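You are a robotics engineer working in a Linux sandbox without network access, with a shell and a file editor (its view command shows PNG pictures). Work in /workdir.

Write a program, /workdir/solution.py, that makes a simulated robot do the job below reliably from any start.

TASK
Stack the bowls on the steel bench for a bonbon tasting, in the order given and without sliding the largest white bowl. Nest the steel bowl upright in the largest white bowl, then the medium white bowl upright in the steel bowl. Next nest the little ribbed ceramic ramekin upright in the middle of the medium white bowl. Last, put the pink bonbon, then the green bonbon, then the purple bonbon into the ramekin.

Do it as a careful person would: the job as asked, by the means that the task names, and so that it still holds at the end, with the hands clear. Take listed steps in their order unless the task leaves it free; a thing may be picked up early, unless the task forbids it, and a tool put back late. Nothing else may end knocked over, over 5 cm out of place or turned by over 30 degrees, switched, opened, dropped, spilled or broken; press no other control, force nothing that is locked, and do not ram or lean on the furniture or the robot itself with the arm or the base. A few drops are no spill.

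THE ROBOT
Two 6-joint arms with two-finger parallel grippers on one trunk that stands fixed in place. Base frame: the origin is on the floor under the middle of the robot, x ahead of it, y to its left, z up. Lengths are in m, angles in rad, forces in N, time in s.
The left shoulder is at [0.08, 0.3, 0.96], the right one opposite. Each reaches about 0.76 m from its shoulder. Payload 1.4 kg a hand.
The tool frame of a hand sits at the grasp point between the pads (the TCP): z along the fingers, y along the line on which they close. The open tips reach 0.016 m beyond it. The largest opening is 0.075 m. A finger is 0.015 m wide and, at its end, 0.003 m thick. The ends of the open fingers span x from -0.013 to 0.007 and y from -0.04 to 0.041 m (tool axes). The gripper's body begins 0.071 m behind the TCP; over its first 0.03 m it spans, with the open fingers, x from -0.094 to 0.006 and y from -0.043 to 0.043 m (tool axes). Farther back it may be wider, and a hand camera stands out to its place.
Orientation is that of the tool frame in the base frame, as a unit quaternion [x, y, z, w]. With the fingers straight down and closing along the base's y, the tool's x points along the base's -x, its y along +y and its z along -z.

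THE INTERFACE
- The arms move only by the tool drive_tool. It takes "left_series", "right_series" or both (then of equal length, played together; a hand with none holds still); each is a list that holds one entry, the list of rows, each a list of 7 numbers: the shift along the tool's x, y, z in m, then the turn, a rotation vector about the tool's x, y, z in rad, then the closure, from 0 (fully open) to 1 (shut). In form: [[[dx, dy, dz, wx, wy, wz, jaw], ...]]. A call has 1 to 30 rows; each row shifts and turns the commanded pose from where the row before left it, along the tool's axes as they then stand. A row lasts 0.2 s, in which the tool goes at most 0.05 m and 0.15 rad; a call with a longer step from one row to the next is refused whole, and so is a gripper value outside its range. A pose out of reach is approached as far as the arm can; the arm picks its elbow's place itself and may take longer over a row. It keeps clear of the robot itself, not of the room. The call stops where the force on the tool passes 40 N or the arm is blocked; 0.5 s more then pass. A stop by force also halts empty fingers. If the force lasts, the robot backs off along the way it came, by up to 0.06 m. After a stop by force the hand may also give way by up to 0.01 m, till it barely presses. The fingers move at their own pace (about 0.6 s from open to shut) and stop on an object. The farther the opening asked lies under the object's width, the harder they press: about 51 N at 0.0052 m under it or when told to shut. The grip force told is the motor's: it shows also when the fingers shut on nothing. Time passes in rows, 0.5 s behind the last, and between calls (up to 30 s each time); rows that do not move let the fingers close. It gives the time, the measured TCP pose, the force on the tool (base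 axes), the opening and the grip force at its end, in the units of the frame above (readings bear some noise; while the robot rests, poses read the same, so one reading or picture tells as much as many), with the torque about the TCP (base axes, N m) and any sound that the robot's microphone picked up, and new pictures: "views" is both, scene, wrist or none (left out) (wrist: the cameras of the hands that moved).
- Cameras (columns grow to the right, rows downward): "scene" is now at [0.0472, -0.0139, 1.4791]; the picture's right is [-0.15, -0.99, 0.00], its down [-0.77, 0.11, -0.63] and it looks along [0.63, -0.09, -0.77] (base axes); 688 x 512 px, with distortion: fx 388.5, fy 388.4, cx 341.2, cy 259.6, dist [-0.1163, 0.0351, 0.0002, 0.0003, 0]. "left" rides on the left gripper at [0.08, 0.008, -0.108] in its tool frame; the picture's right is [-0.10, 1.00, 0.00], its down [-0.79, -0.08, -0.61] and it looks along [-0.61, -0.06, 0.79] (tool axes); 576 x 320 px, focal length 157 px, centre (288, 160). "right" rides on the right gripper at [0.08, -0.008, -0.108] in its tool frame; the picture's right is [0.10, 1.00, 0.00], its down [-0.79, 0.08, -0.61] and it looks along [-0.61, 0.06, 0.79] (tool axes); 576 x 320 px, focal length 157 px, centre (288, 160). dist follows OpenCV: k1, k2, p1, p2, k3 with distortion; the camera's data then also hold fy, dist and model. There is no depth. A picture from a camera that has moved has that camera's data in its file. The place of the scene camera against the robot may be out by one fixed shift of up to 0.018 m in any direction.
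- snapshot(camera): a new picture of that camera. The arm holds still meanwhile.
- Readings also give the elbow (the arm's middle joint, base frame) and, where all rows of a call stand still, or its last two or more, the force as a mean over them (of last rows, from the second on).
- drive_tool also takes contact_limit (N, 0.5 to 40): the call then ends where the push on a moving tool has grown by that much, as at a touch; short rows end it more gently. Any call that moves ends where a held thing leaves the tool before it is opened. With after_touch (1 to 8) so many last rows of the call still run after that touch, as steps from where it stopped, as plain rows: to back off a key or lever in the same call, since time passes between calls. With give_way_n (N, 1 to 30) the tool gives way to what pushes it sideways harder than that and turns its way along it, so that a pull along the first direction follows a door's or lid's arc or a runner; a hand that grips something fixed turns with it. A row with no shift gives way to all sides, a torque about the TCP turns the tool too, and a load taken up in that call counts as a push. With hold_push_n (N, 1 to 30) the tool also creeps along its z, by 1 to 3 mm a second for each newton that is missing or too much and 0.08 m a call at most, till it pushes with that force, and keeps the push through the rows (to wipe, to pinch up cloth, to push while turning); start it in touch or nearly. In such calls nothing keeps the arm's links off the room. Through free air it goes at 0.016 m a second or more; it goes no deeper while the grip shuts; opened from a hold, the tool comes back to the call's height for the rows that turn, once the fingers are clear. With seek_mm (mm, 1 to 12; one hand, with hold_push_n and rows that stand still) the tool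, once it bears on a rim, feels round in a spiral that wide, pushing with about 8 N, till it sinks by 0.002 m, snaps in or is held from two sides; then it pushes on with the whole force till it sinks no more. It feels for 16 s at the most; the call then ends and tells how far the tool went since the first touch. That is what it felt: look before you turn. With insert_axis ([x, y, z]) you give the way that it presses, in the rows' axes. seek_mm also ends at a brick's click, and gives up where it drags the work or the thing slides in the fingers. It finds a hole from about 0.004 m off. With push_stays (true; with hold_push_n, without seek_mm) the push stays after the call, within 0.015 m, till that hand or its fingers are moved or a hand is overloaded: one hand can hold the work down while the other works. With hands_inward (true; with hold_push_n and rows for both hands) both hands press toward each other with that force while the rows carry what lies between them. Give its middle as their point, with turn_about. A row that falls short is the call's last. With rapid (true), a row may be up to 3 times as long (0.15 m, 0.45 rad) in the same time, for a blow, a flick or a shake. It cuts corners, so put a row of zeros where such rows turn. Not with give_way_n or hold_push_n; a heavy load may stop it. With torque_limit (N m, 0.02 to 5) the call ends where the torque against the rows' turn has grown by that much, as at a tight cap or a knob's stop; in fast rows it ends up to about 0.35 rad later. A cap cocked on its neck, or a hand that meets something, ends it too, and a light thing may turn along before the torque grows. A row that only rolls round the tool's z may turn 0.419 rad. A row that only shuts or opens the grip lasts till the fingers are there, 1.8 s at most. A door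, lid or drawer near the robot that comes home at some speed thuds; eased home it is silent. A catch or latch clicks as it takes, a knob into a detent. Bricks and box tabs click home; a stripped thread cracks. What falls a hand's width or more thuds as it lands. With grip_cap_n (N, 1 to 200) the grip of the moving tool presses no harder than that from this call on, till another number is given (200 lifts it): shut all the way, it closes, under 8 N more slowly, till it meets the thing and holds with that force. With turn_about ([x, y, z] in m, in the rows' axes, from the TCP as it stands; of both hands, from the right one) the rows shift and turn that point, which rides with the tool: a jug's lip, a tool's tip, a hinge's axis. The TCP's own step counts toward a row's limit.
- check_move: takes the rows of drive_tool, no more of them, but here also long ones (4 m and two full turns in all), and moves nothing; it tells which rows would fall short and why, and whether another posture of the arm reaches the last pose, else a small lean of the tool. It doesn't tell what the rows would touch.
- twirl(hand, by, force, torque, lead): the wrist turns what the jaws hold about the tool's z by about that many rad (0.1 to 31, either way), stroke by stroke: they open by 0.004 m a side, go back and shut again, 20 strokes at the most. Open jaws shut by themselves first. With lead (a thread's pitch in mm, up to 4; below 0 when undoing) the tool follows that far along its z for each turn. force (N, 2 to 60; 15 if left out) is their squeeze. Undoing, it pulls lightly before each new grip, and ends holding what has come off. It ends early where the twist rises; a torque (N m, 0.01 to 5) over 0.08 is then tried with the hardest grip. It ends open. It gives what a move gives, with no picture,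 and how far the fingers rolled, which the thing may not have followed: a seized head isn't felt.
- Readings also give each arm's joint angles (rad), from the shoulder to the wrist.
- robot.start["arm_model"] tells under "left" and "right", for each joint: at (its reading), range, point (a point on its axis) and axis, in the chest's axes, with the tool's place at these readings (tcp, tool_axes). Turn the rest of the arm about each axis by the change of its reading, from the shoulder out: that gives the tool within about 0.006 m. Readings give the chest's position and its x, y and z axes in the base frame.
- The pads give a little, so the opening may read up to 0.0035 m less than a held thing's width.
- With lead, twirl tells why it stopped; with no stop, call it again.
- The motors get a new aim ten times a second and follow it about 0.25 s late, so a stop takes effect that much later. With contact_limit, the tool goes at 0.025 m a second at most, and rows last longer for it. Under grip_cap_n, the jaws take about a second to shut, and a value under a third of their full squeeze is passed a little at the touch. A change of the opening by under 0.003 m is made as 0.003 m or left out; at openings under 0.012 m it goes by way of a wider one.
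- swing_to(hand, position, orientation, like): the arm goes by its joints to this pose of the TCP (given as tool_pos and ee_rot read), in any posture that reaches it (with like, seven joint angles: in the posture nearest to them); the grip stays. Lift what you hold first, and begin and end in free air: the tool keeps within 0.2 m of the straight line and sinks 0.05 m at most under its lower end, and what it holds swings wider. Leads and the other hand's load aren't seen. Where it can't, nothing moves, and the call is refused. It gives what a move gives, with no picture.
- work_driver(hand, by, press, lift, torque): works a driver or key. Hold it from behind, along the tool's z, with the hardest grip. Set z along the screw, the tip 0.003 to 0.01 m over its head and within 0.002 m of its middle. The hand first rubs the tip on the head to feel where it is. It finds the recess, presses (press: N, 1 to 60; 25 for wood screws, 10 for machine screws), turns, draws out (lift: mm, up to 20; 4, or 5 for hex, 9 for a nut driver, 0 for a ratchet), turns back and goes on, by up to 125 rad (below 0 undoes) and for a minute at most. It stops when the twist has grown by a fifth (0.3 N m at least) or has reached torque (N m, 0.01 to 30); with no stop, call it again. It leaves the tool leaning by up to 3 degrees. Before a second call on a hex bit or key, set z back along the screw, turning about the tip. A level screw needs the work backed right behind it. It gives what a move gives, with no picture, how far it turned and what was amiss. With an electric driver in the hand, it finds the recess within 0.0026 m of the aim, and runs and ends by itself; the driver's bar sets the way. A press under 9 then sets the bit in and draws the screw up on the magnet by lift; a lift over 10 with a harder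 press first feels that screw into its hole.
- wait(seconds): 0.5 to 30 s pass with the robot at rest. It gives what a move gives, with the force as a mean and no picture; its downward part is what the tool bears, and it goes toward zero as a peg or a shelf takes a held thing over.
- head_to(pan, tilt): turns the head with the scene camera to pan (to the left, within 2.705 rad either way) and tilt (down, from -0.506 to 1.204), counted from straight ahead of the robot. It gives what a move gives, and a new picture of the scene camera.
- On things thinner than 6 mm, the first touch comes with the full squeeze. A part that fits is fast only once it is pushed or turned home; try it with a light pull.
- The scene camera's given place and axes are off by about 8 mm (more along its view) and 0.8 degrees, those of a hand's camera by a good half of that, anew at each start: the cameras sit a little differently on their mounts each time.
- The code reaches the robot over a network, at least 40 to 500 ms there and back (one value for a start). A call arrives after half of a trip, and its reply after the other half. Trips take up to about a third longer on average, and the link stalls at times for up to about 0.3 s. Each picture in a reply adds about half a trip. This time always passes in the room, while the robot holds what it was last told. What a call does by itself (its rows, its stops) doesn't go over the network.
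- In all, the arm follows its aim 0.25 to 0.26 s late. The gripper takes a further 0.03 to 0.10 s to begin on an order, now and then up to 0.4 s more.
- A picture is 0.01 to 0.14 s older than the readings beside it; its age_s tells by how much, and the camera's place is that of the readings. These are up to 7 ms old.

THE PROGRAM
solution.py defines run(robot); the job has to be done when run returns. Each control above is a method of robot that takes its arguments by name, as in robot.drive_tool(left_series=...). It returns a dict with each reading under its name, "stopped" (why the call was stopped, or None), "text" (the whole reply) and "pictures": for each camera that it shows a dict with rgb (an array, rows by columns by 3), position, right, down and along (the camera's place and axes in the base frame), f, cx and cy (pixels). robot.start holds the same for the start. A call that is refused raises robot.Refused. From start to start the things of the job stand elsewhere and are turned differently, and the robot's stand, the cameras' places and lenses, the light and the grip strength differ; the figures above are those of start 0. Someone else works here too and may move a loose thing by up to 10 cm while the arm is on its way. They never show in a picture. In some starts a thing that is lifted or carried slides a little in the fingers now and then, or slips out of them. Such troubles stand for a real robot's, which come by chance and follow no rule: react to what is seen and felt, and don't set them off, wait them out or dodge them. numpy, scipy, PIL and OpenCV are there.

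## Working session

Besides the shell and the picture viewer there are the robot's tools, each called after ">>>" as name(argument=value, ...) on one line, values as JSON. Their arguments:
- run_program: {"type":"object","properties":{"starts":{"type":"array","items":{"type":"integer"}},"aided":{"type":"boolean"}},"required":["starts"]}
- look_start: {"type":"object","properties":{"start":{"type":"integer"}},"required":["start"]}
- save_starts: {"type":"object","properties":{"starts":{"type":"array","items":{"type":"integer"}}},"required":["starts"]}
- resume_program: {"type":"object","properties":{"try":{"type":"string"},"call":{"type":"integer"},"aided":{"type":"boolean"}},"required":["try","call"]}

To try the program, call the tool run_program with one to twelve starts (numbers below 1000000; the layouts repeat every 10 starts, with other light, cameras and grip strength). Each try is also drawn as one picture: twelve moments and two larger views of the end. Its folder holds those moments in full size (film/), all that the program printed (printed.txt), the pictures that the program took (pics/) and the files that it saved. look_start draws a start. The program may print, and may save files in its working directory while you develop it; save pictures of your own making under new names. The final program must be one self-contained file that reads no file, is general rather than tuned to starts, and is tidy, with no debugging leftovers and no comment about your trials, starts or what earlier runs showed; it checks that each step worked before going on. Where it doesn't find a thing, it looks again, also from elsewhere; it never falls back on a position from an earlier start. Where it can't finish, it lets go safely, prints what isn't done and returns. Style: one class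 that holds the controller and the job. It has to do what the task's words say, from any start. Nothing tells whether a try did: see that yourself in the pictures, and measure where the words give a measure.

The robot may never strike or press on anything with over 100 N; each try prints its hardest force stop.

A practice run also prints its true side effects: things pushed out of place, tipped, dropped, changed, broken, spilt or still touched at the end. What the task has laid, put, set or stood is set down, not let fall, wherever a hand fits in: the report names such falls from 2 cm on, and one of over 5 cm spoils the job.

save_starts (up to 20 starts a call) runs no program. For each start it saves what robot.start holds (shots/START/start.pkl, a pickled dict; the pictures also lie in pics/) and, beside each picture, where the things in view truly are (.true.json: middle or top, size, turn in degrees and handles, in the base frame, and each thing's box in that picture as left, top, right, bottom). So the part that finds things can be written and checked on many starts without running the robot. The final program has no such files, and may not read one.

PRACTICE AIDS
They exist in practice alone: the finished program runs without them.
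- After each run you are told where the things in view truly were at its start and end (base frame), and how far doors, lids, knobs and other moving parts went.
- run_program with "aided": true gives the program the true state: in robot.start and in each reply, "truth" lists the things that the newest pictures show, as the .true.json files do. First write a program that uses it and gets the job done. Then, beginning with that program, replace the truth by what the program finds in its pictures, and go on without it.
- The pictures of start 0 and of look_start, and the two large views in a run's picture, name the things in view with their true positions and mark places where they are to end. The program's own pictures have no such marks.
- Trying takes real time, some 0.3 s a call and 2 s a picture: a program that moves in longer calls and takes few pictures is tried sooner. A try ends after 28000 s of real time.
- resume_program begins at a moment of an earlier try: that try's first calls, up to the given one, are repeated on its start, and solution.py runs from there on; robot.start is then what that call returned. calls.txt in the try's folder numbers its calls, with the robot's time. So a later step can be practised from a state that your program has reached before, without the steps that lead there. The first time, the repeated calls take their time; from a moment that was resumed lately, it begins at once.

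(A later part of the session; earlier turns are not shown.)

```bash
cd /workdir/dev; sed -n 1,420p src/c_act.py
```

```text
    def snapshot(self, camera):
        picture = self.robot.snapshot(camera=camera)['pictures'][camera]
        if camera in SIDE:
            return make_view(camera + ' camera', picture)
        self.frames[camera].before = camera_pose(picture)
        return make_view(camera, picture)

    def turn_head(self, pan):
        """Turns the head; most of the scene camera's error goes along with it."""
        if pan != self.head:
            self.head = pan
            self.robot.head_to(pan=pan, tilt=0.75)
            self.read(self.robot.wait(seconds=0.5))
            self.doubt('scene', 0.002, 0.002)

    def scan(self, pan):
        self.turn_head(pan)
        view = self.snapshot('scene')
        self.find_missing([view], self.find_on_bench)
        self.find_strays(view)
        self.turn_head(0)

    def peer(self, hand, pose, find):
        """Searches from this pose of a hand, if the hands are empty."""
        if not any(map(self.held, SIDE)):
            self.travel(hand, pose)
            self.find_missing([self.snapshot('scene'), self.snapshot(hand)], find)
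            self.park(hand)

    def survey(self):
        """Looks for all that is not known: straight ahead, down into the bowls with a hand rolled so that its camera
        sees steeply, with the head turned, and with each hand's camera along the bench."""
        self.scan(0)
        if self.missing(self.handled) and LARGE in self.frames:
            above = self.place_of(LARGE) + 0.19 * Z
            hand = min(SIDE, key=lambda hand: span(hand, above))
            pose = pointing(above - 0.02 * outward(hand, above), heading(hand, above), 0.6)
            self.peer(hand, pose @ rigid(SIDE[hand] * np.pi / 2 * Z), self.find_in_bowls)
        for pan in 0.4, -0.4:
            if self.missing():
                self.scan(pan)
        for hand, side in SIDE.items():
            if self.missing():
                self.peer(hand, pointing([0.52, 0.3 * side, 1.1], -0.5 * side, 0.7), self.find_on_bench)
        for name in self.missing(self.laid) if RAMEKIN in self.frames else ():
            print(f'The {name} is not seen; it was let go in the {RAMEKIN} and shows nowhere else.')
            self.nest(name, RAMEKIN, -0.022 * X, 0.004)

    def look(self, hand, needed):
        """Updates all from the scene camera and this hand's camera, and checks that the needed thing is in its place.
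        Another thing that is not seen on the bench is sought there, and else taken to be hidden."""
        views = [self.snapshot('scene'), self.snapshot(hand)]
        verdicts = self.update(views)
        if needed and (verdicts[needed].gone or not verdicts[needed].cameras and not any(map(self.held, SIDE))):
            self.forget(needed)
            raise RuntimeError(f'The {needed} is not seen where it was expected.')
        for name in self.contents(None):
            if verdicts[name].gone:
                frame, before = self.frames.pop(name), (self.state.copy(), self.covariance.copy())
                self.find_on_bench(views[:1], name)
                if name not in self.frames:
                    self.frames[name], (self.state, self.covariance) = frame, before
        return verdicts

    # Moving.

    def joints_for(self, hand, poses):
        """The joint readings at which the hand truly has these poses."""
        error = self.state[self.slot[hand]]
        return arm_joints(hand, poses @ inverse(rigid(error[:3], error[3:]))) - self.state[self.slot[hand + ' joints']]

    def slack(self, hand, poses):
        """How far the joints stay from the ends of their ranges."""
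        q = self.joints_for(hand, poses)
        return np.minimum(q - LIMITS[:, 0], LIMITS[:, 1] - q).min(-1)

    def in_hand(self, hand):
        """The pose of what a hand holds, in the hand's axes."""
        return inverse(self.pose(hand)) @ self.pose(self.held(hand))

    def leaned(self, hand, pose):
        """The pose, with the hand leaned out no more than it takes to reach it; what it holds keeps its place."""
        held = self.held(hand)
        pivot = pose @ self.in_hand(hand) @ rigid(shift=SHAPES[held].height / 2 * Z) if held else pose
        turns = along(np.cross(outward(hand, pose[:3, 3]), Z), np.radians(np.arange(0, 45, 0.5)))
        options = turned(pose, turns, pivot[:3, 3])
        return options[np.argmax(np.minimum(self.slack(hand, options), 0))]

    def swing(self, hand, q):
        """Sends the arm to these joint angles outright, after which its commanded pose is known."""
        pose = self.arms[hand].command = arm_frames(hand, q)[-1]
        self.read(self.robot.swing_to(hand=hand, position=pose[:3, 3].tolist(), like=np.insert(q, 2, 0).tolist(),
                                      orientation=Rotation.from_matrix(pose[:3, :3]).as_quat().tolist()))

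    def send(self, hand, poses, **options):
        """Leads the commanded pose through these poses, one row each."""
        arm, rows = self.arms[hand], []
        for pose in poses:
            for part in between(arm.command, pose, 0.045):
                turn, shift = difference(arm.command, part)
                rows.append([*shift.tolist(), *turn.tolist(), arm.closure])
                arm.command = part
        for first in range(0, len(rows), 30):
            reply = self.robot.drive_tool(views='none', **{hand + '_series': [rows[first:first + 30]]}, **options)
            self.read(reply)
            trouble = reply['stopped'] or next((key for key in reply if 'out of reach' in key), None)
            if trouble:
                self.swing(hand, np.clip(arm.q + arm.bias, *LIMITS.T))
                raise RuntimeError(f'The {hand} arm stopped: {trouble}')

    def drive(self, hand, goals, pace):
        """Moves through these joint readings. The command leads each moving joint by its dead band, and every joint
        by its bias, which is learnt from where the joints come to rest."""
        arm = self.arms[hand]
        start, sense, commands = arm.q, np.zeros(6), []
        for goal in goals:
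            turn, shift = difference(arm_frames(hand, start)[-1], arm_frames(hand, goal)[-1])
            length = max(np.linalg.norm(shift), np.linalg.norm(turn) / 4, np.abs(goal - start).max() / 6)
            sense = np.where(np.abs(goal - start) > 0.0015, np.sign(goal - start), sense)
            commands += list(np.linspace(start, goal, int(length / pace) + 2)[1:] + arm.bias + DEAD_BAND * sense)
            start = goal
        arm.parked = False
        self.send(hand, arm_frames(hand, np.array(commands + commands[-1:]))[-1])
        arm.bias = np.clip(arm.bias + 0.5 * (goals[-1] - arm.q), -MOST_BIAS, MOST_BIAS)

    def follow(self, hand, poses, pace, corrections):
        """Takes the hand through these true poses, then corrects what is left of the error. The shoulder has the
        widest dead band, so the elbow and the wrist make up for its small errors."""
        arm = self.arms[hand]
        goals = [np.clip(self.joints_for(hand, self.leaned(hand, pose)), *LIMITS.T) for pose in poses]
        self.drive(hand, goals, pace)
        for _ in range(corrections):
            turn, shift = difference(*arm_frames(hand, np.array([arm.q, goals[-1]]))[-1])
            if np.linalg.norm(shift) < 0.0015 and np.linalg.norm(turn) < 0.018:
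                break
            self.drive(hand, [goals[-1] + np.clip((arm.q - goals[-1])[1], -0.005, 0.005) * STRETCH], pace)

    def move(self, hand, pose, corrections, pace=0.01):
        self.follow(hand, between(self.pose(hand), pose), pace, corrections)

    def travel(self, hand, goal, come_down=True):
        """Goes up, across and down to the goal, clear of all that is or may be on the bench. An empty hand stays
        high; a load is carried low and rises only where something is in its way."""
        start, body, held = self.pose(hand), hand_points(hand, self.arms[hand].opening), self.held(hand)
        relief = np.maximum(self.relief(0.012), BENCH + max([0] + [SHAPES[name].height for name in self.missing()]))
        path = np.array([start, *between(start, goal, 0.02)])
        if held:
            body = np.vstack([body, apply(self.in_hand(hand), skin(SHAPES[held]))])
        else:
            path[:, 2, 3] = path[:, 2, 3].max()
        apart = np.linalg.norm(path[:, None, :2, 3] - path[:, :2, 3], axis=-1)
        for _ in range(3):
            rise = clearing_rise(np.array([self.leaned(hand, pose) for pose in path]), body, relief) + 0.013
            path[:, 2, 3] += np.maximum((rise - (CLIMB if held else 0) * apart).max(1), 0)
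        down = between(path[-1], goal) if come_down else []
        self.follow(hand, [*between(start, path[0]), *path[1:], *down], 0.025, 0)

    def set_jaws(self, hand, opening, **options):
        arm = self.arms[hand]
        arm.closure = float(np.clip(1 - opening / WIDEST, 0, 1))
        reply = self.robot.drive_tool(views='none', **{hand + '_series': [[[0] * 6 + [arm.closure]]]}, **options)
        self.read(reply)
        if reply['stopped']:
            arm.command = arm_frames(hand, arm.q)[-1]

    def ease(self, hand, bias):
        """Lets the arm rest where it is, without pressing."""
        arm = self.arms[hand]
        arm.bias = bias
        self.send(hand, [arm_frames(hand, arm.q + bias)[-1]] * 2)

    def touch_down(self, hand, pose):
        """Lowers the fingertips on to the bench at this pose and leaves them pressing lightly, straight down."""
        arm = self.arms[hand]
        self.move(hand, raised(pose, 0.006), 2)
        bias = arm.bias
        self.move(hand, raised(pose, -0.005), 0)
        self.ease(hand, bias - self.sag(hand, CORNER, 1.3))
        arm.bias = bias
        self.fit_touch(hand)

    def let_go(self, hand, opening):
        """Opens the fingers. With half the bias for the load, the joints' friction holds the hand still both before
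        and after."""
        self.ease(hand, self.arms[hand].bias / 2)
        self.set_jaws(hand, opening)
        self.arms[hand].bias = np.zeros(6)

    def park(self, hand):
        if not self.arms[hand].parked:
            self.travel(hand, parking_pose(hand))
            self.arms[hand].parked = True

    def clear_view(self):
        """Brings both hands from in front of the bench to the sides."""
        up = [[0, 0, -0.04, 0, 0, 0, 0]] * 2
        self.read(self.robot.drive_tool(left_series=[up], right_series=[up], views='none'))
        for hand, arm in self.arms.items():
            self.swing(hand, arm_joints(hand, parking_pose(hand)))
            arm.parked = True

    def calibrate(self, hand):
        """Finds where a hand and its camera truly are by a look at its own fingers and at the bowls."""
        self.park(OTHER[hand])
        self.set_jaws(hand, WIDEST)
        for distance, height, least in (0.2, 0.18, 0.68), (0.26, 0.16, 0.62), (0.15, 0.21, 0.5):
            foot = self.place_of(LARGE)
            self.travel(hand, pointing(foot - distance * outward(hand, foot) + height * Z, heading(hand, foot), 0.6))
            fingers_seen = self.fit_fingers(hand, self.snapshot(hand), least)
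            if fingers_seen and hand + ' camera' in self.look(hand, LARGE)[LARGE].cameras:
                self.arms[hand].calibrated = True
                return
        raise RuntimeError(f"The {hand} hand's camera does not find its fingers and the {LARGE}.")

    # Planning.

    def relief(self, margin, without=None):
        """A height map of the bench in cells of a mm, with all things that are in no hand widened by the margin."""
        heights = np.zeros(MAP_SIZE, np.float32)
        things = [(SHAPES[name], self.pose(name)) for name in self.known() if name != without
                  and not self.carried(name)]
        for thing, pose in things + [(SHAPES[PINK], rigid(shift=place)) for place in self.strays]:
            top = top_heights(thing, margin)
            dx, dy = np.mgrid[-len(top):len(top) + 1, -len(top):len(top) + 1]
            own = top[np.minimum(np.rint(np.hypot(dx, dy)).astype(int), len(top) - 1)]
            own += pose[2, 3] - BENCH + (pose[2, 0] * dx + pose[2, 1] * dy) * MM
            row, column = cell(apply(pose, Z[None] * thing.height)[0])
            cells = np.clip(row + dx, 0, MAP_SIZE[0] - 1), np.clip(column + dy, 0, MAP_SIZE[1] - 1)
            heights[cells] = np.maximum(heights[cells], own)
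        return heights + BENCH

    def strain(self, hand, poses):
        """A cost for poses near the arm's limits or with the wrist in the scene camera's way."""
        slack = self.slack(hand, poses)
        eye, tips, wrist = self.place_of('scene'), poses[..., :3, 3], apply(poses, -TCP[None])[..., 0, :]
        aside = np.linalg.norm(np.cross(wrist - eye, unit(tips - eye)), axis=-1)
        return np.where(slack > 0, 0.15 / (np.abs(slack) + 0.1), np.inf) + np.maximum(1 - aside / 0.12, 0)

    def rate_takes(self, hand, name, pose, grips, gape):
        """For each grip its best heading on the thing at this pose: the costs and the grips so turned. The height map
        cannot show the overhang of a tilted bowl, so such a bowl is left out of it."""
        reliefs = [self.relief(margin, name if pose[2, 2] < 0.95 else None) for margin in MARGINS]
        options = rigid(along(Z, circle(72))) @ grips[:, None]
        poses = pose @ options
        cost = self.strain(hand, poses)
        able, body = np.isfinite(cost), hand_points(hand, gape)
        tight, loose = (np.maximum(clearing_rise(poses[able], body, relief), 0) for relief in reliefs)
        cost[able] += np.where(tight > 0.004, np.inf, tight / MM) + np.minimum(loose / 0.01, 3)
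        best = np.arange(len(grips)), cost.argmin(1)
        return cost[best], options[best]

    def slots(self, name, target):
        """Offsets from the seat at which a thing may be set down, with their costs. A bowl may go a little aside to
        leave the outer finger more room. The bonbons lie side by side, the first two at the ramekin's far side."""
        if not isinstance(target, str):
            return ZERO[None], np.zeros(1)
        if name in BOWLS:
            return np.vstack([ZERO, ring(SHAPES[name].play, 0, circle(8))]), np.r_[0, [0.5] * 8]
        seat, offsets = self.seat(target), np.mgrid[-7:8, -7:8, :1].reshape(3, -1).T * 0.003
        offsets = offsets[np.linalg.norm(offsets, axis=1) < 0.023]
        cost = np.zeros(len(offsets))
        for other in set(self.contents(target)) - {name}:
            apart = np.linalg.norm((seat + offsets - self.place_of(other))[:, :2], axis=1)
            cost += np.maximum(0.034 - apart, 0) / 0.0015
        if name != BONBONS[-1]:
            away = outward(min(SIDE, key=lambda hand: span(hand, seat)), seat)
            cost += np.hypot(offsets @ away - 0.015, np.abs(offsets @ np.cross(Z, away)) - 0.017) / 0.002
        best = np.argsort(cost)[:30]
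        return offsets[best], cost[best] - cost.min()

    def rate_lays(self, hand, name, target, grips):
        """For each grip the best way to set the thing down: the costs and its poses at release, seen from the seat."""
        thing, seat = SHAPES[name], self.seat(target)
        offsets, offset_cost = self.slots(name, target)
        tilts = np.radians([-16, -8, 0, 3, 6, 10, 16, 24] if name in BOWLS else [-10, 0, 7, 14, 21, 28, 35, 42])
        drop = thing.foot * np.abs(np.sin(tilts))
        releases = rigid(along(np.cross(outward(hand, seat), Z), tilts), offsets[:, None] + along(Z, drop))
        releases = releases[:, :, None] @ rigid(along(Z, circle(60)))
        base_cost = offset_cost[:, None, None] + np.abs(tilts[:, None]) * (12 if name in BOWLS else 4)
        base_cost, drop = (np.broadcast_to(part, releases.shape[:3]).ravel() for part in (base_cost, drop[:, None]))
        releases = releases.reshape(-1, 4, 4)
        tight, loose = (self.relief(margin, name) for margin in MARGINS)
        costs, best = np.full(len(grips), np.inf), np.zeros_like(grips)
        for i, grip in enumerate(grips):
            body = hand_points(hand, thing.pinch + RELEASE)
            if name in BONBONS:
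                body = np.vstack([body, apply(inverse(grip), skin(thing) * [0.8, 0.8, 1])])
            poses = rigid(shift=seat) @ releases @ grip
            able = np.flatnonzero(self.slack(hand, poses) > 0)
            if len(able):
                rise = np.maximum(clearing_rise(poses[able], body, tight), 0)
                poses = raised(poses[able], rise)
                fall = rise + drop[able]
                cost = base_cost[able] + (fall / 0.008) ** 2 + (np.maximum(fall - 0.018, 0) / 0.005) ** 2
                cost += self.strain(hand, poses)
                cost += np.clip(clearing_rise(poses, body, loose) / 0.008, 0, 2)
                cost[fall > (0.02 if name in BOWLS and isinstance(target, str) else 0.04)] = np.inf
                choice = cost.argmin()
                costs[i], best[i] = cost[choice], raised(releases[able[choice]], rise[choice])
        return costs, best

    def free_spot(self, name, hands):
        """A free place on the bench, among the places where things have stood, that these hands reach best."""
        grid = np.stack(np.meshgrid(np.arange(0.4, 0.8, 0.01), np.arange(-0.6, 0.6, 0.01), [BENCH]), -1).reshape(-1, 3)
        footprints = np.vstack(self.footprints + [self.footprint(other) for other in self.contents(None)])
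        bench = cv2.convexHull(footprints[:, :2].astype(np.float32))
        room = np.array([cv2.pointPolygonTest(bench, tuple(point[:2]), True) for point in grid]) - SHAPES[name].foot
        gap = self.gap_around(grid, name)
        for place in self.strays:
            gap = np.minimum(gap, np.linalg.norm(grid - place, axis=1) - SHAPES[name].radius - 0.015)
        cost = np.maximum(np.max([span(hand, grid) for hand in hands], axis=0), 0.56)
        cost += 2 * np.maximum(0.045 - gap, 0) + np.maximum(0.04 - room, 0) / 2
        cost += 100 * (np.maximum(0.012 - gap, 0) + np.maximum(0.012 - room, 0))
        return grid[cost.argmin()]

    def plan(self, name):
        """The hand, the grip, the opening and the goal for the next move of a thing. Where the hand that can take it
        reaches its bowl badly, the goal is a spot on the bench from which the other hand takes it on."""
        thing, target, spot = SHAPES[name], STEPS[name], self.free_spot(name, SIDE)
        grips, lean = grips_on(thing)
        direct = {hand: lean + self.rate_lays(hand, name, target, grips)[0] for hand in SIDE}
        ways = [(direct[hand], hand, target) for hand in SIDE]
        if self.gap_around(spot, name) > 0.01:
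            for hand, other in OTHER.items():
                aside = lean + self.rate_lays(hand, name, spot, grips)[0]
                onward = self.rate_takes(other, name, rigid(shift=spot), grips, thing.takes[0][1])[0] + direct[other]
                ways.append((aside + onward.min() + DETOUR, hand, spot))
        plans = []
        for extra, gape, short in thing.takes:
            takes = {hand: self.rate_takes(hand, name, self.pose(name), rigid(shift=short) @ grips, gape)
                     for hand in SIDE}
            for cost, hand, goal in ways:
                cost = cost + takes[hand][0] + extra
                plans.append((cost.min(), hand, takes[hand][1][cost.argmin()], gape, goal))
        cost, *best = min(plans, key=lambda plan: plan[0])
        if not np.isfinite(cost):
            self.forget(name)
            raise RuntimeError(f'No grip reaches the {name}.')
        return best

    # The job.

    def holds(self, hand):
        """Whether the fingers press on something other than each other; a faint reading is taken again."""
        arm = self.arms[hand]
        for _ in range(4):
            if arm.squeeze >= 0.4:
                return arm.opening > 0.0011
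            self.read(self.robot.wait(seconds=0.5))
        return False

    def check_grip(self, hand):
        if not self.holds(hand):
            raise RuntimeError(f'The {hand} hand does not hold the {self.held(hand)}.')

    def sag(self, hand, point, weight):
        """The bias of the joints that bears this weight at a point in the hand's axes."""
        slope = derivative(lambda q: apply(arm_frames(hand, q)[-1], point[None])[..., 0, 2], self.arms[hand].q)[1]
        return SOFTNESS * slope * weight

    def approach(self, hand, name, grip):
        """Brings the hand near to a thing, looking again on the way."""
        self.travel(hand, backed_off(self.pose(name) @ grip, 0.07))
        self.look(hand, name)
        self.move(hand, backed_off(self.pose(name) @ grip, 0.03), 1, 0.015)
        self.look(hand, name)

    def close_in(self, hand, name, grip):
        """Brings the open fingers around a thing and gives the error that is left. A bonbon between the fingers lies
        in their shadow, so there it need not be seen."""
        for _ in range(3):
            if name in BOWLS:
                self.move(hand, self.pose(name) @ grip, 3)
                self.look(hand, name)
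            else:
                self.touch_down(hand, self.pose(name) @ grip)
                self.update([self.snapshot('scene'), self.snapshot(hand)])
            error = self.place_of(hand) - (self.pose(name) @ grip)[:3, 3]
            if np.linalg.norm(error * [1, 1, 1 if name in BOWLS else 0.4]) < 0.0025:
                break
        if np.linalg.norm(error) > 0.008:
            raise RuntimeError(f'The {hand} hand does not get down to the {name}.')
        return error

    def pinch(self, hand, narrowest):
        """Closes on a bonbon anew and at most a mm farther each time, until a light grip lasts. Under a cap the fingers
        go in steps of 3 mm, or at first of 1 mm, until they are near their aim: asked for 4.2 mm, they go 4 or 6 mm.
        Drag on the bench feels like a grip, but goes once the arm eases off."""
        arm, reached = self.arms[hand], 0.0345
        pressing = arm.command
        for _ in range(90):
            self.set_jaws(hand, reached + 0.005)
            if not np.allclose(arm.command, pressing):
                self.send(hand, [pressing] * 2)
            self.set_jaws(hand, max(arm.opening - 0.0042, reached + 0.0004), grip_cap_n=2)
            if arm.squeeze > LIGHT_GRIP:
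                self.ease(hand, arm.bias)
                self.read(self.robot.wait(seconds=1))
                if arm.squeeze > LIGHT_GRIP and arm.opening < 0.0315:
                    return True
            reached = min(reached, arm.opening)
            if reached < narrowest:
                break
        return False

    def clamp(self, hand, width):
        """Shuts on a bowl's wall."""
        self.set_jaws(hand, 0)
        return self.holds(hand) and self.arms[hand].opening < width + 0.004

    def next_trial(self, hand, name, grip):
        """How far ahead to take a bonbon, and how narrow a grip will do. In a miss the fingers squeeze it out away from
        themselves, so the aim follows it; if it has stayed in its place, it may lie on its side."""
        miss, thing = self.misses.get(name), SHAPES[name]
        trial = SimpleNamespace(hand=hand, place=self.place_of(name), ahead=unit(grip[:3, 2] * [1, 1, 0]), aim=0,
                                narrowest=thing.narrowest)
        if miss and name in BONBONS:
            pushed = (trial.place - miss.place) @ miss.ahead
            if abs(pushed) < 0.0015:
                trial.narrowest = max(miss.narrowest - 0.004, 0.0135)
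```

```bash
cd /workdir/dev; sed -n 420,570p src/c_act.py; cat src/d_dev.py
```

```text
                trial.narrowest = max(miss.narrowest - 0.004, 0.0135)
            if abs(pushed) < 0.03 and hand == miss.hand:
                trial.aim = np.clip(miss.aim + np.clip(pushed, -0.0016, 0.0016), -0.005, 0.005)
        return trial

    def take(self, hand, name, grip, gape):
        """Picks a thing up, and checks that it has come along."""
        arm, thing = self.arms[hand], SHAPES[name]
        self.set_jaws(hand, gape, grip_cap_n=200)
        self.approach(hand, name, grip)
        if name not in self.handled:
            self.footprints.append(self.footprint(name))
        trial = self.next_trial(hand, name, grip)
        grip = rigid(shift=trial.aim * trial.ahead) @ grip
        trial.aim += self.close_in(hand, name, grip) @ trial.ahead
        self.misses[name] = trial
        if not (self.clamp(hand, thing.pinch) if name in BOWLS else self.pinch(hand, trial.narrowest)):
            self.let_go(hand, gape)
            self.doubt(name, 0, np.array([0.008, 0.008, 0]))
            raise RuntimeError(f'The {hand} hand has no good grip on the {name}.')
        self.handled.add(name)
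        self.laid.discard(name)
        aside = difference(self.pose(name) @ grip, self.pose(hand))[1] * Y
        self.attach(name, hand, np.eye(4), rigid(shift=aside) @ inverse(self.pose(hand)) @ self.pose(name))
        self.doubt(name, 0.05 * (name in BOWLS), 0.003)
        arm.bias = arm.bias + self.sag(hand, self.in_hand(hand)[:3, 3], thing.weight)
        self.move(hand, rigid(shift=(0.025 if name in BOWLS else 0.018) * self.pose(name)[:3, 2]) @ self.pose(hand), 1)
        self.check_grip(hand)
        self.look(hand, None)
        del self.misses[name]

    def release_pose(self, hand, target):
        """The pose, seen from the seat, at which to let go of the thing as it is held; None if there is none."""
        cost, releases = self.rate_lays(hand, self.held(hand), target, inverse(self.in_hand(hand))[None])
        return releases[0] if np.isfinite(cost[0]) else None

    def lay(self, hand, target):
        """Sets the thing in the hand down in a bowl or on the bench, draws back, and checks that it is there.
        Over the large bowl the fingers stay a little higher, so that they do not nudge its rim as they open."""
        arm, name = self.arms[hand], self.held(hand)

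        def goal(height):
            self.check_grip(hand)
            if release is None:
                raise RuntimeError(f'The {name} cannot be set down there as it is held.')
            return raised(rigid(shift=self.seat(target)) @ release @ inverse(self.in_hand(hand)), height)

        release = self.release_pose(hand, target)
        self.travel(hand, goal(0), come_down=False)
        for most in 1, 0.04, 0.014:
            height = min(most, self.pose(hand)[2, 3] - goal(0)[2, 3])
            if most < 1:
                self.move(hand, goal(height), 2)
            self.look(hand, LARGE if isinstance(target, str) else None)
            if most > 0.02:
                release = self.release_pose(hand, target)
                self.move(hand, goal(height), 1)
        self.move(hand, goal(0.006 if target is LARGE else 0.0015), 2, 0.005)
        self.let_go(hand, max(SHAPES[name].pinch, arm.opening) + RELEASE)
        if isinstance(target, str):
            self.nest(name, target, (self.place_of(name) - self.place_of(target)) * [1, 1, 0], 0.004)
            self.laid |= {name} & set(BONBONS)
        else:
            self.stand(name, self.place_of(name), 0.005)
        self.move(hand, backed_off(self.pose(hand), 0.06 if name in BOWLS else 0.09), 0)
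        self.look(hand, name)

    def is_done(self, name):
        """Whether a thing is in its bowl and, if it is a bowl that is still empty, upright and in the middle."""
        if name not in self.contents(STEPS[name]):
            return False
        offset = np.linalg.norm((self.place_of(name) - self.place_of(STEPS[name]))[:2])
        return name in BONBONS or bool(self.contents(name)) or offset < 0.013 and self.pose(name)[2, 2] > np.cos(0.16)

    def steps_left(self):
        return [name for name in STEPS if not self.is_done(name)]

    def put_down(self, hand):
        self.lay(hand, self.free_spot(self.held(hand), [hand]))

    def transfer(self, name):
        """Moves a thing once: into its bowl, or to a spot on the bench."""
        hand, grip, gape, goal = self.plan(name)
        while not self.arms[hand].calibrated:
            self.calibrate(hand)
            hand, grip, gape, goal = self.plan(name)
        self.park(OTHER[hand])
        self.take(hand, name, grip, gape)
        self.lay(hand, goal)

    def advance(self, name):
        """Makes the next move that this step needs. A thing that is still in a hand goes on to its bowl if it can, and
        else back on the bench."""
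        target = STEPS[name]
        for hand in filter(self.held, SIDE):
            direct = self.held(hand) == name and target in self.frames and self.release_pose(hand, target) is not None
            return self.lay(hand, target) if direct else self.put_down(hand)
        if self.missing([name, target]):
            raise RuntimeError(f"Not found: {', '.join(self.missing([name, target]))}.")
        self.transfer(name)

    def withdraw(self):
        """Opens, draws back and parks each hand that does not hold a thing; what a hand has lost is forgotten."""
        for hand, arm in self.arms.items():
            if self.held(hand) and not self.holds(hand):
                self.forget(self.held(hand))
            if not arm.parked and not self.held(hand):
                self.let_go(hand, arm.opening + RELEASE)
                self.move(hand, backed_off(self.pose(hand), 0.04), 0)
                self.park(hand)

    def attempt(self, action):
        """Runs an action and tells whether it went through."""
        try:
            action()
        except (RuntimeError, self.robot.Refused) as setback:
            print(setback)
            return False
        return True

    def go_on(self):
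        """Looks the bench over with the hands clear, then works through the steps that are left."""
        self.withdraw()
        self.survey()
        self.checked = not self.steps_left()
        while self.steps_left() and self.tries[self.steps_left()[0]] < TRIES:
            name = self.steps_left()[0]
            self.tries[name] += 3 if self.missing([name, STEPS[name]]) else 1
            self.advance(name)

    def let_all_go(self):
        self.withdraw()
        for hand in filter(self.held, SIDE):
            self.put_down(hand)
        self.withdraw()

    def work(self):
        self.attempt(self.clear_view)
        for _ in range(30):
            if self.attempt(self.go_on) and (self.checked or self.steps_left()):
                break
        for _ in range(4):
            if self.attempt(self.let_all_go):
                break
        for name in self.steps_left():
            print(f'Not done: the {name} is not in the {STEPS[name]}.')


def run(robot):
    BowlStacker(robot).work()

# ---- development logging ----
import pickle, time, traceback
np.set_printoptions(precision=1, suppress=True, linewidth=220, floatmode='fixed')
_make_view = make_view
_print = print
def note(*a):
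    with open('dev.txt', 'a') as f: _print(*a, file=f)
print = note
def make_view(camera, picture):
    v = _make_view(camera, picture); v.picture = picture; return v
def tname(o):
    n = o['name']
    if n == 'mixing bowl': return LARGE if max(o['size']) > .19 else STEEL
    if o['centre'][0] > .78 and 'bonbon' in n: return None
    return {'weighing bowl': MEDIUM, 'ramekin': RAMEKIN, 'heart bonbon': PINK, 'pointed bonbon': GREEN, 'domed bonbon': PURPLE}.get(n)
class Proxy:
    def __init__(s, robot):
        s.r = robot; s.start = robot.start; s.Refused = robot.Refused; s.log = []; s.truth = {}; s.last = robot.start
    def __getattr__(s, name):
        def call(**kw):
            r = getattr(s.r, name)(**kw)
            s.log.append((name, kw, {k: v for k, v in r.items() if k != 'pictures'}))
            if 'time' in r and 'left_tool_pos' in r: s.last = r
            if r.get('truth'): s.truth.update({tname(o): o for o in r['truth']})
            if r.get('stopped') or any('sound' in k or 'heard' in k for k in r): print('   !!', len(s.log), name, r.get('stopped'), {k: v for k, v in r.items() if 'sound' in k or 'heard' in k})
            return r
        return call
class Dev(BowlStacker):
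    nfit = 0; tag = ''; quiet = False
    def pinch(s, hand, *widths):
        s.quiet = True
        try: r = super().pinch(hand, *widths)
        finally: s.quiet = False
        s.say(f'    PINCHED {r} {s.arms[hand].opening * 1e3:.1f} F {s.arms[hand].squeeze}'); return r
    def say(s, *a): note(f'[{len(s.robot.log):3d} {s.robot.last["time"]:5.0f}s]', *a)
    def marks(s, pairs, state):
        r = super().marks(pairs, state); s.sups = getattr(s, 'sups', []) + [{(m.name, m.view.camera): m.support for m in r}]; return r
    def peer(s, hand, pose, find):
        s.say('PEER', find.__name__[5:], hand); return super().peer(hand, pose, find)
    def go_on(s):
        s.say('GO ON'); return super().go_on()
    def update(s, views):
        d = {k: v for k, v in s.__dict__.items() if k != 'robot'}; names = s.known()
        pickle.dump((d, [(v.camera, v.picture) for v in views], names, s.robot.truth, s.tag), open(f'fit{s.nfit:03d}.pkl', 'wb'))
        s.sups = []; r = super().update(views)
        out = ''
        for n in names:
            a = [next((f'{u[n, v.camera] * 100:.0f}' + ('' if u is s.sups[-1] else 'x') for u in s.sups[::-1] if (n, v.camera) in u), '-') for v in views]
            if set(a) != {'-'}: out += f' {n[:3]} ' + '/'.join(a) + (' GONE' if n in r and r[n].gone else '')
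        T = s.robot.truth
        if LARGE in T and LARGE in s.frames:
            mid = lambda n: apply(s.pose(n), Z[None] * SHAPES[n].height / 2)[0]
            off = mid(LARGE) - T[LARGE]['centre']
            if s.tag in T and s.tag in s.frames:
                out += f' | {s.tag[:3]} err {(mid(s.tag) - T[s.tag]["centre"] - off) * 1e3} tilt {np.degrees(np.arccos(min(s.pose(s.tag)[2, 2], 1))):.0f}/{T[s.tag].get("tilt")} rel {(np.array(T[s.tag]["centre"]) - T[LARGE]["centre"]) * 1e3} lar {np.array(T[LARGE]["centre"][:2]) * 1e3}'
        s.say(f'  fit{s.nfit}' + out); s.nfit += 1
        return r
    def follow(s, hand, poses, pace, corrections):
        n = len(s.robot.log); super().follow(hand, poses, pace, corrections)
        want = s.leaned(hand, poses[-1]); got = s.pose(hand)
        s.say(f'    move {hand[0]} to {want[:3, 3] * 1e3} miss {(got[:3, 3] - want[:3, 3]) * 1e3} {np.degrees(np.linalg.norm(difference(want, got)[0])):.1f}deg lean {np.degrees(np.linalg.norm(difference(want, poses[-1])[0])):.0f} calls {len(s.robot.log) - n} bias {(s.arms[hand].bias * 1e3).round().astype(int)}')
    def set_jaws(s, hand, opening, **o):
        p = s.place_of(hand); super().set_jaws(hand, opening, **o)
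        if s.quiet and s.arms[hand].squeeze < 0.9: return
        s.say(f'    jaws {hand[0]} {opening * 1e3:.1f} -> {s.arms[hand].opening * 1e3:.1f} F {s.robot.last[hand + "_gripper_force"]} moved {(s.place_of(hand) - p) * 1e3}')
    def ease(s, hand, bias):
        p = s.place_of(hand); super().ease(hand, bias); s.say(f'    ease, moved {(s.place_of(hand) - p) * 1e3} bias {bias * 1e3}')
    def close_in(s, hand, name, grip):
        r = super().close_in(hand, name, grip); a = unit(grip[:3, 2] * [1, 1, 0]); m = s.place_of(hand) - (s.pose(name) @ grip)[:3, 3]
        s.say(f'    CLOSED IN along {m @ a * 1e3:.1f} side {m @ np.cross(Z, a) * 1e3:.1f} up {m[2] * 1e3:.1f}'); return r
    def next_trial(s, hand, name, grip):
        t = super().next_trial(hand, name, grip); m = s.misses.get(name)
        if m: s.say(f'    TRIAL pushed {(t.place - m.place) @ m.ahead * 1e3:.1f} aim {t.aim * 1e3:.1f} narrowest {t.narrowest * 1e3:.1f}')
        return t
    def fit_fingers(s, hand, view, least):
        pickle.dump(({k: v for k, v in s.__dict__.items() if k != 'robot'}, [(view.camera, view.picture)], [hand], s.robot.truth, s.tag), open(f'fing{hand}{least}.pkl', 'wb'))
        r = super().fit_fingers(hand, view, least); s.say('  FINGERS', hand, r, [round(v, 2) for v in s.sups[-1].values()], s.state[s.slot[hand + ' camera']] * 1e3); return r
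    def fit_touch(s, hand):
        z = lambda: (apply(s.pose(hand), CORNER[None])[0, 2] - BENCH - CORNER_HEIGHT) * 1e3
        a = z(); super().fit_touch(hand); s.say(f'    touch {a:.1f} -> {z():.1f}')
    def let_go(s, hand, opening):
        p = s.place_of(hand); super().let_go(hand, opening); s.say(f'    let go, moved {(s.place_of(hand) - p) * 1e3}')
    def take(s, hand, name, grip, gape):
        s.tag = name; s.say('TAKE', hand, name, 'pitch %.0f' % np.degrees(np.arccos(-grip[2, 2])), 'gape', gape); return super().take(hand, name, grip, gape)
    def lay(s, hand, target):
        s.tag = s.held(hand); s.say('LAY', hand, s.tag, target if isinstance(target, str) else target * 1e3); return super().lay(hand, target)
    def rate_lays(s, hand, name, target, grips):
        r = super().rate_lays(hand, name, target, grips)
        if len(grips) == 1: s.say(f'  release cost {r[0][0]:.1f} at {r[1][0][:3, 3] * 1e3} tilt {np.degrees(np.arccos(min(r[1][0][2, 2], 1))):.0f}')
        return r
def run(robot):
    p = Proxy(robot); b = Dev(p); t0 = time.time()
    try: b.work()
    except Exception: print(traceback.format_exc()); _print(traceback.format_exc()[-400:])
    print('real', round(time.time() - t0), 'cpu', round(time.process_time()), 'robot', round(p.last['time']))
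    pickle.dump(p.log, open('log.pkl', 'wb'))
```

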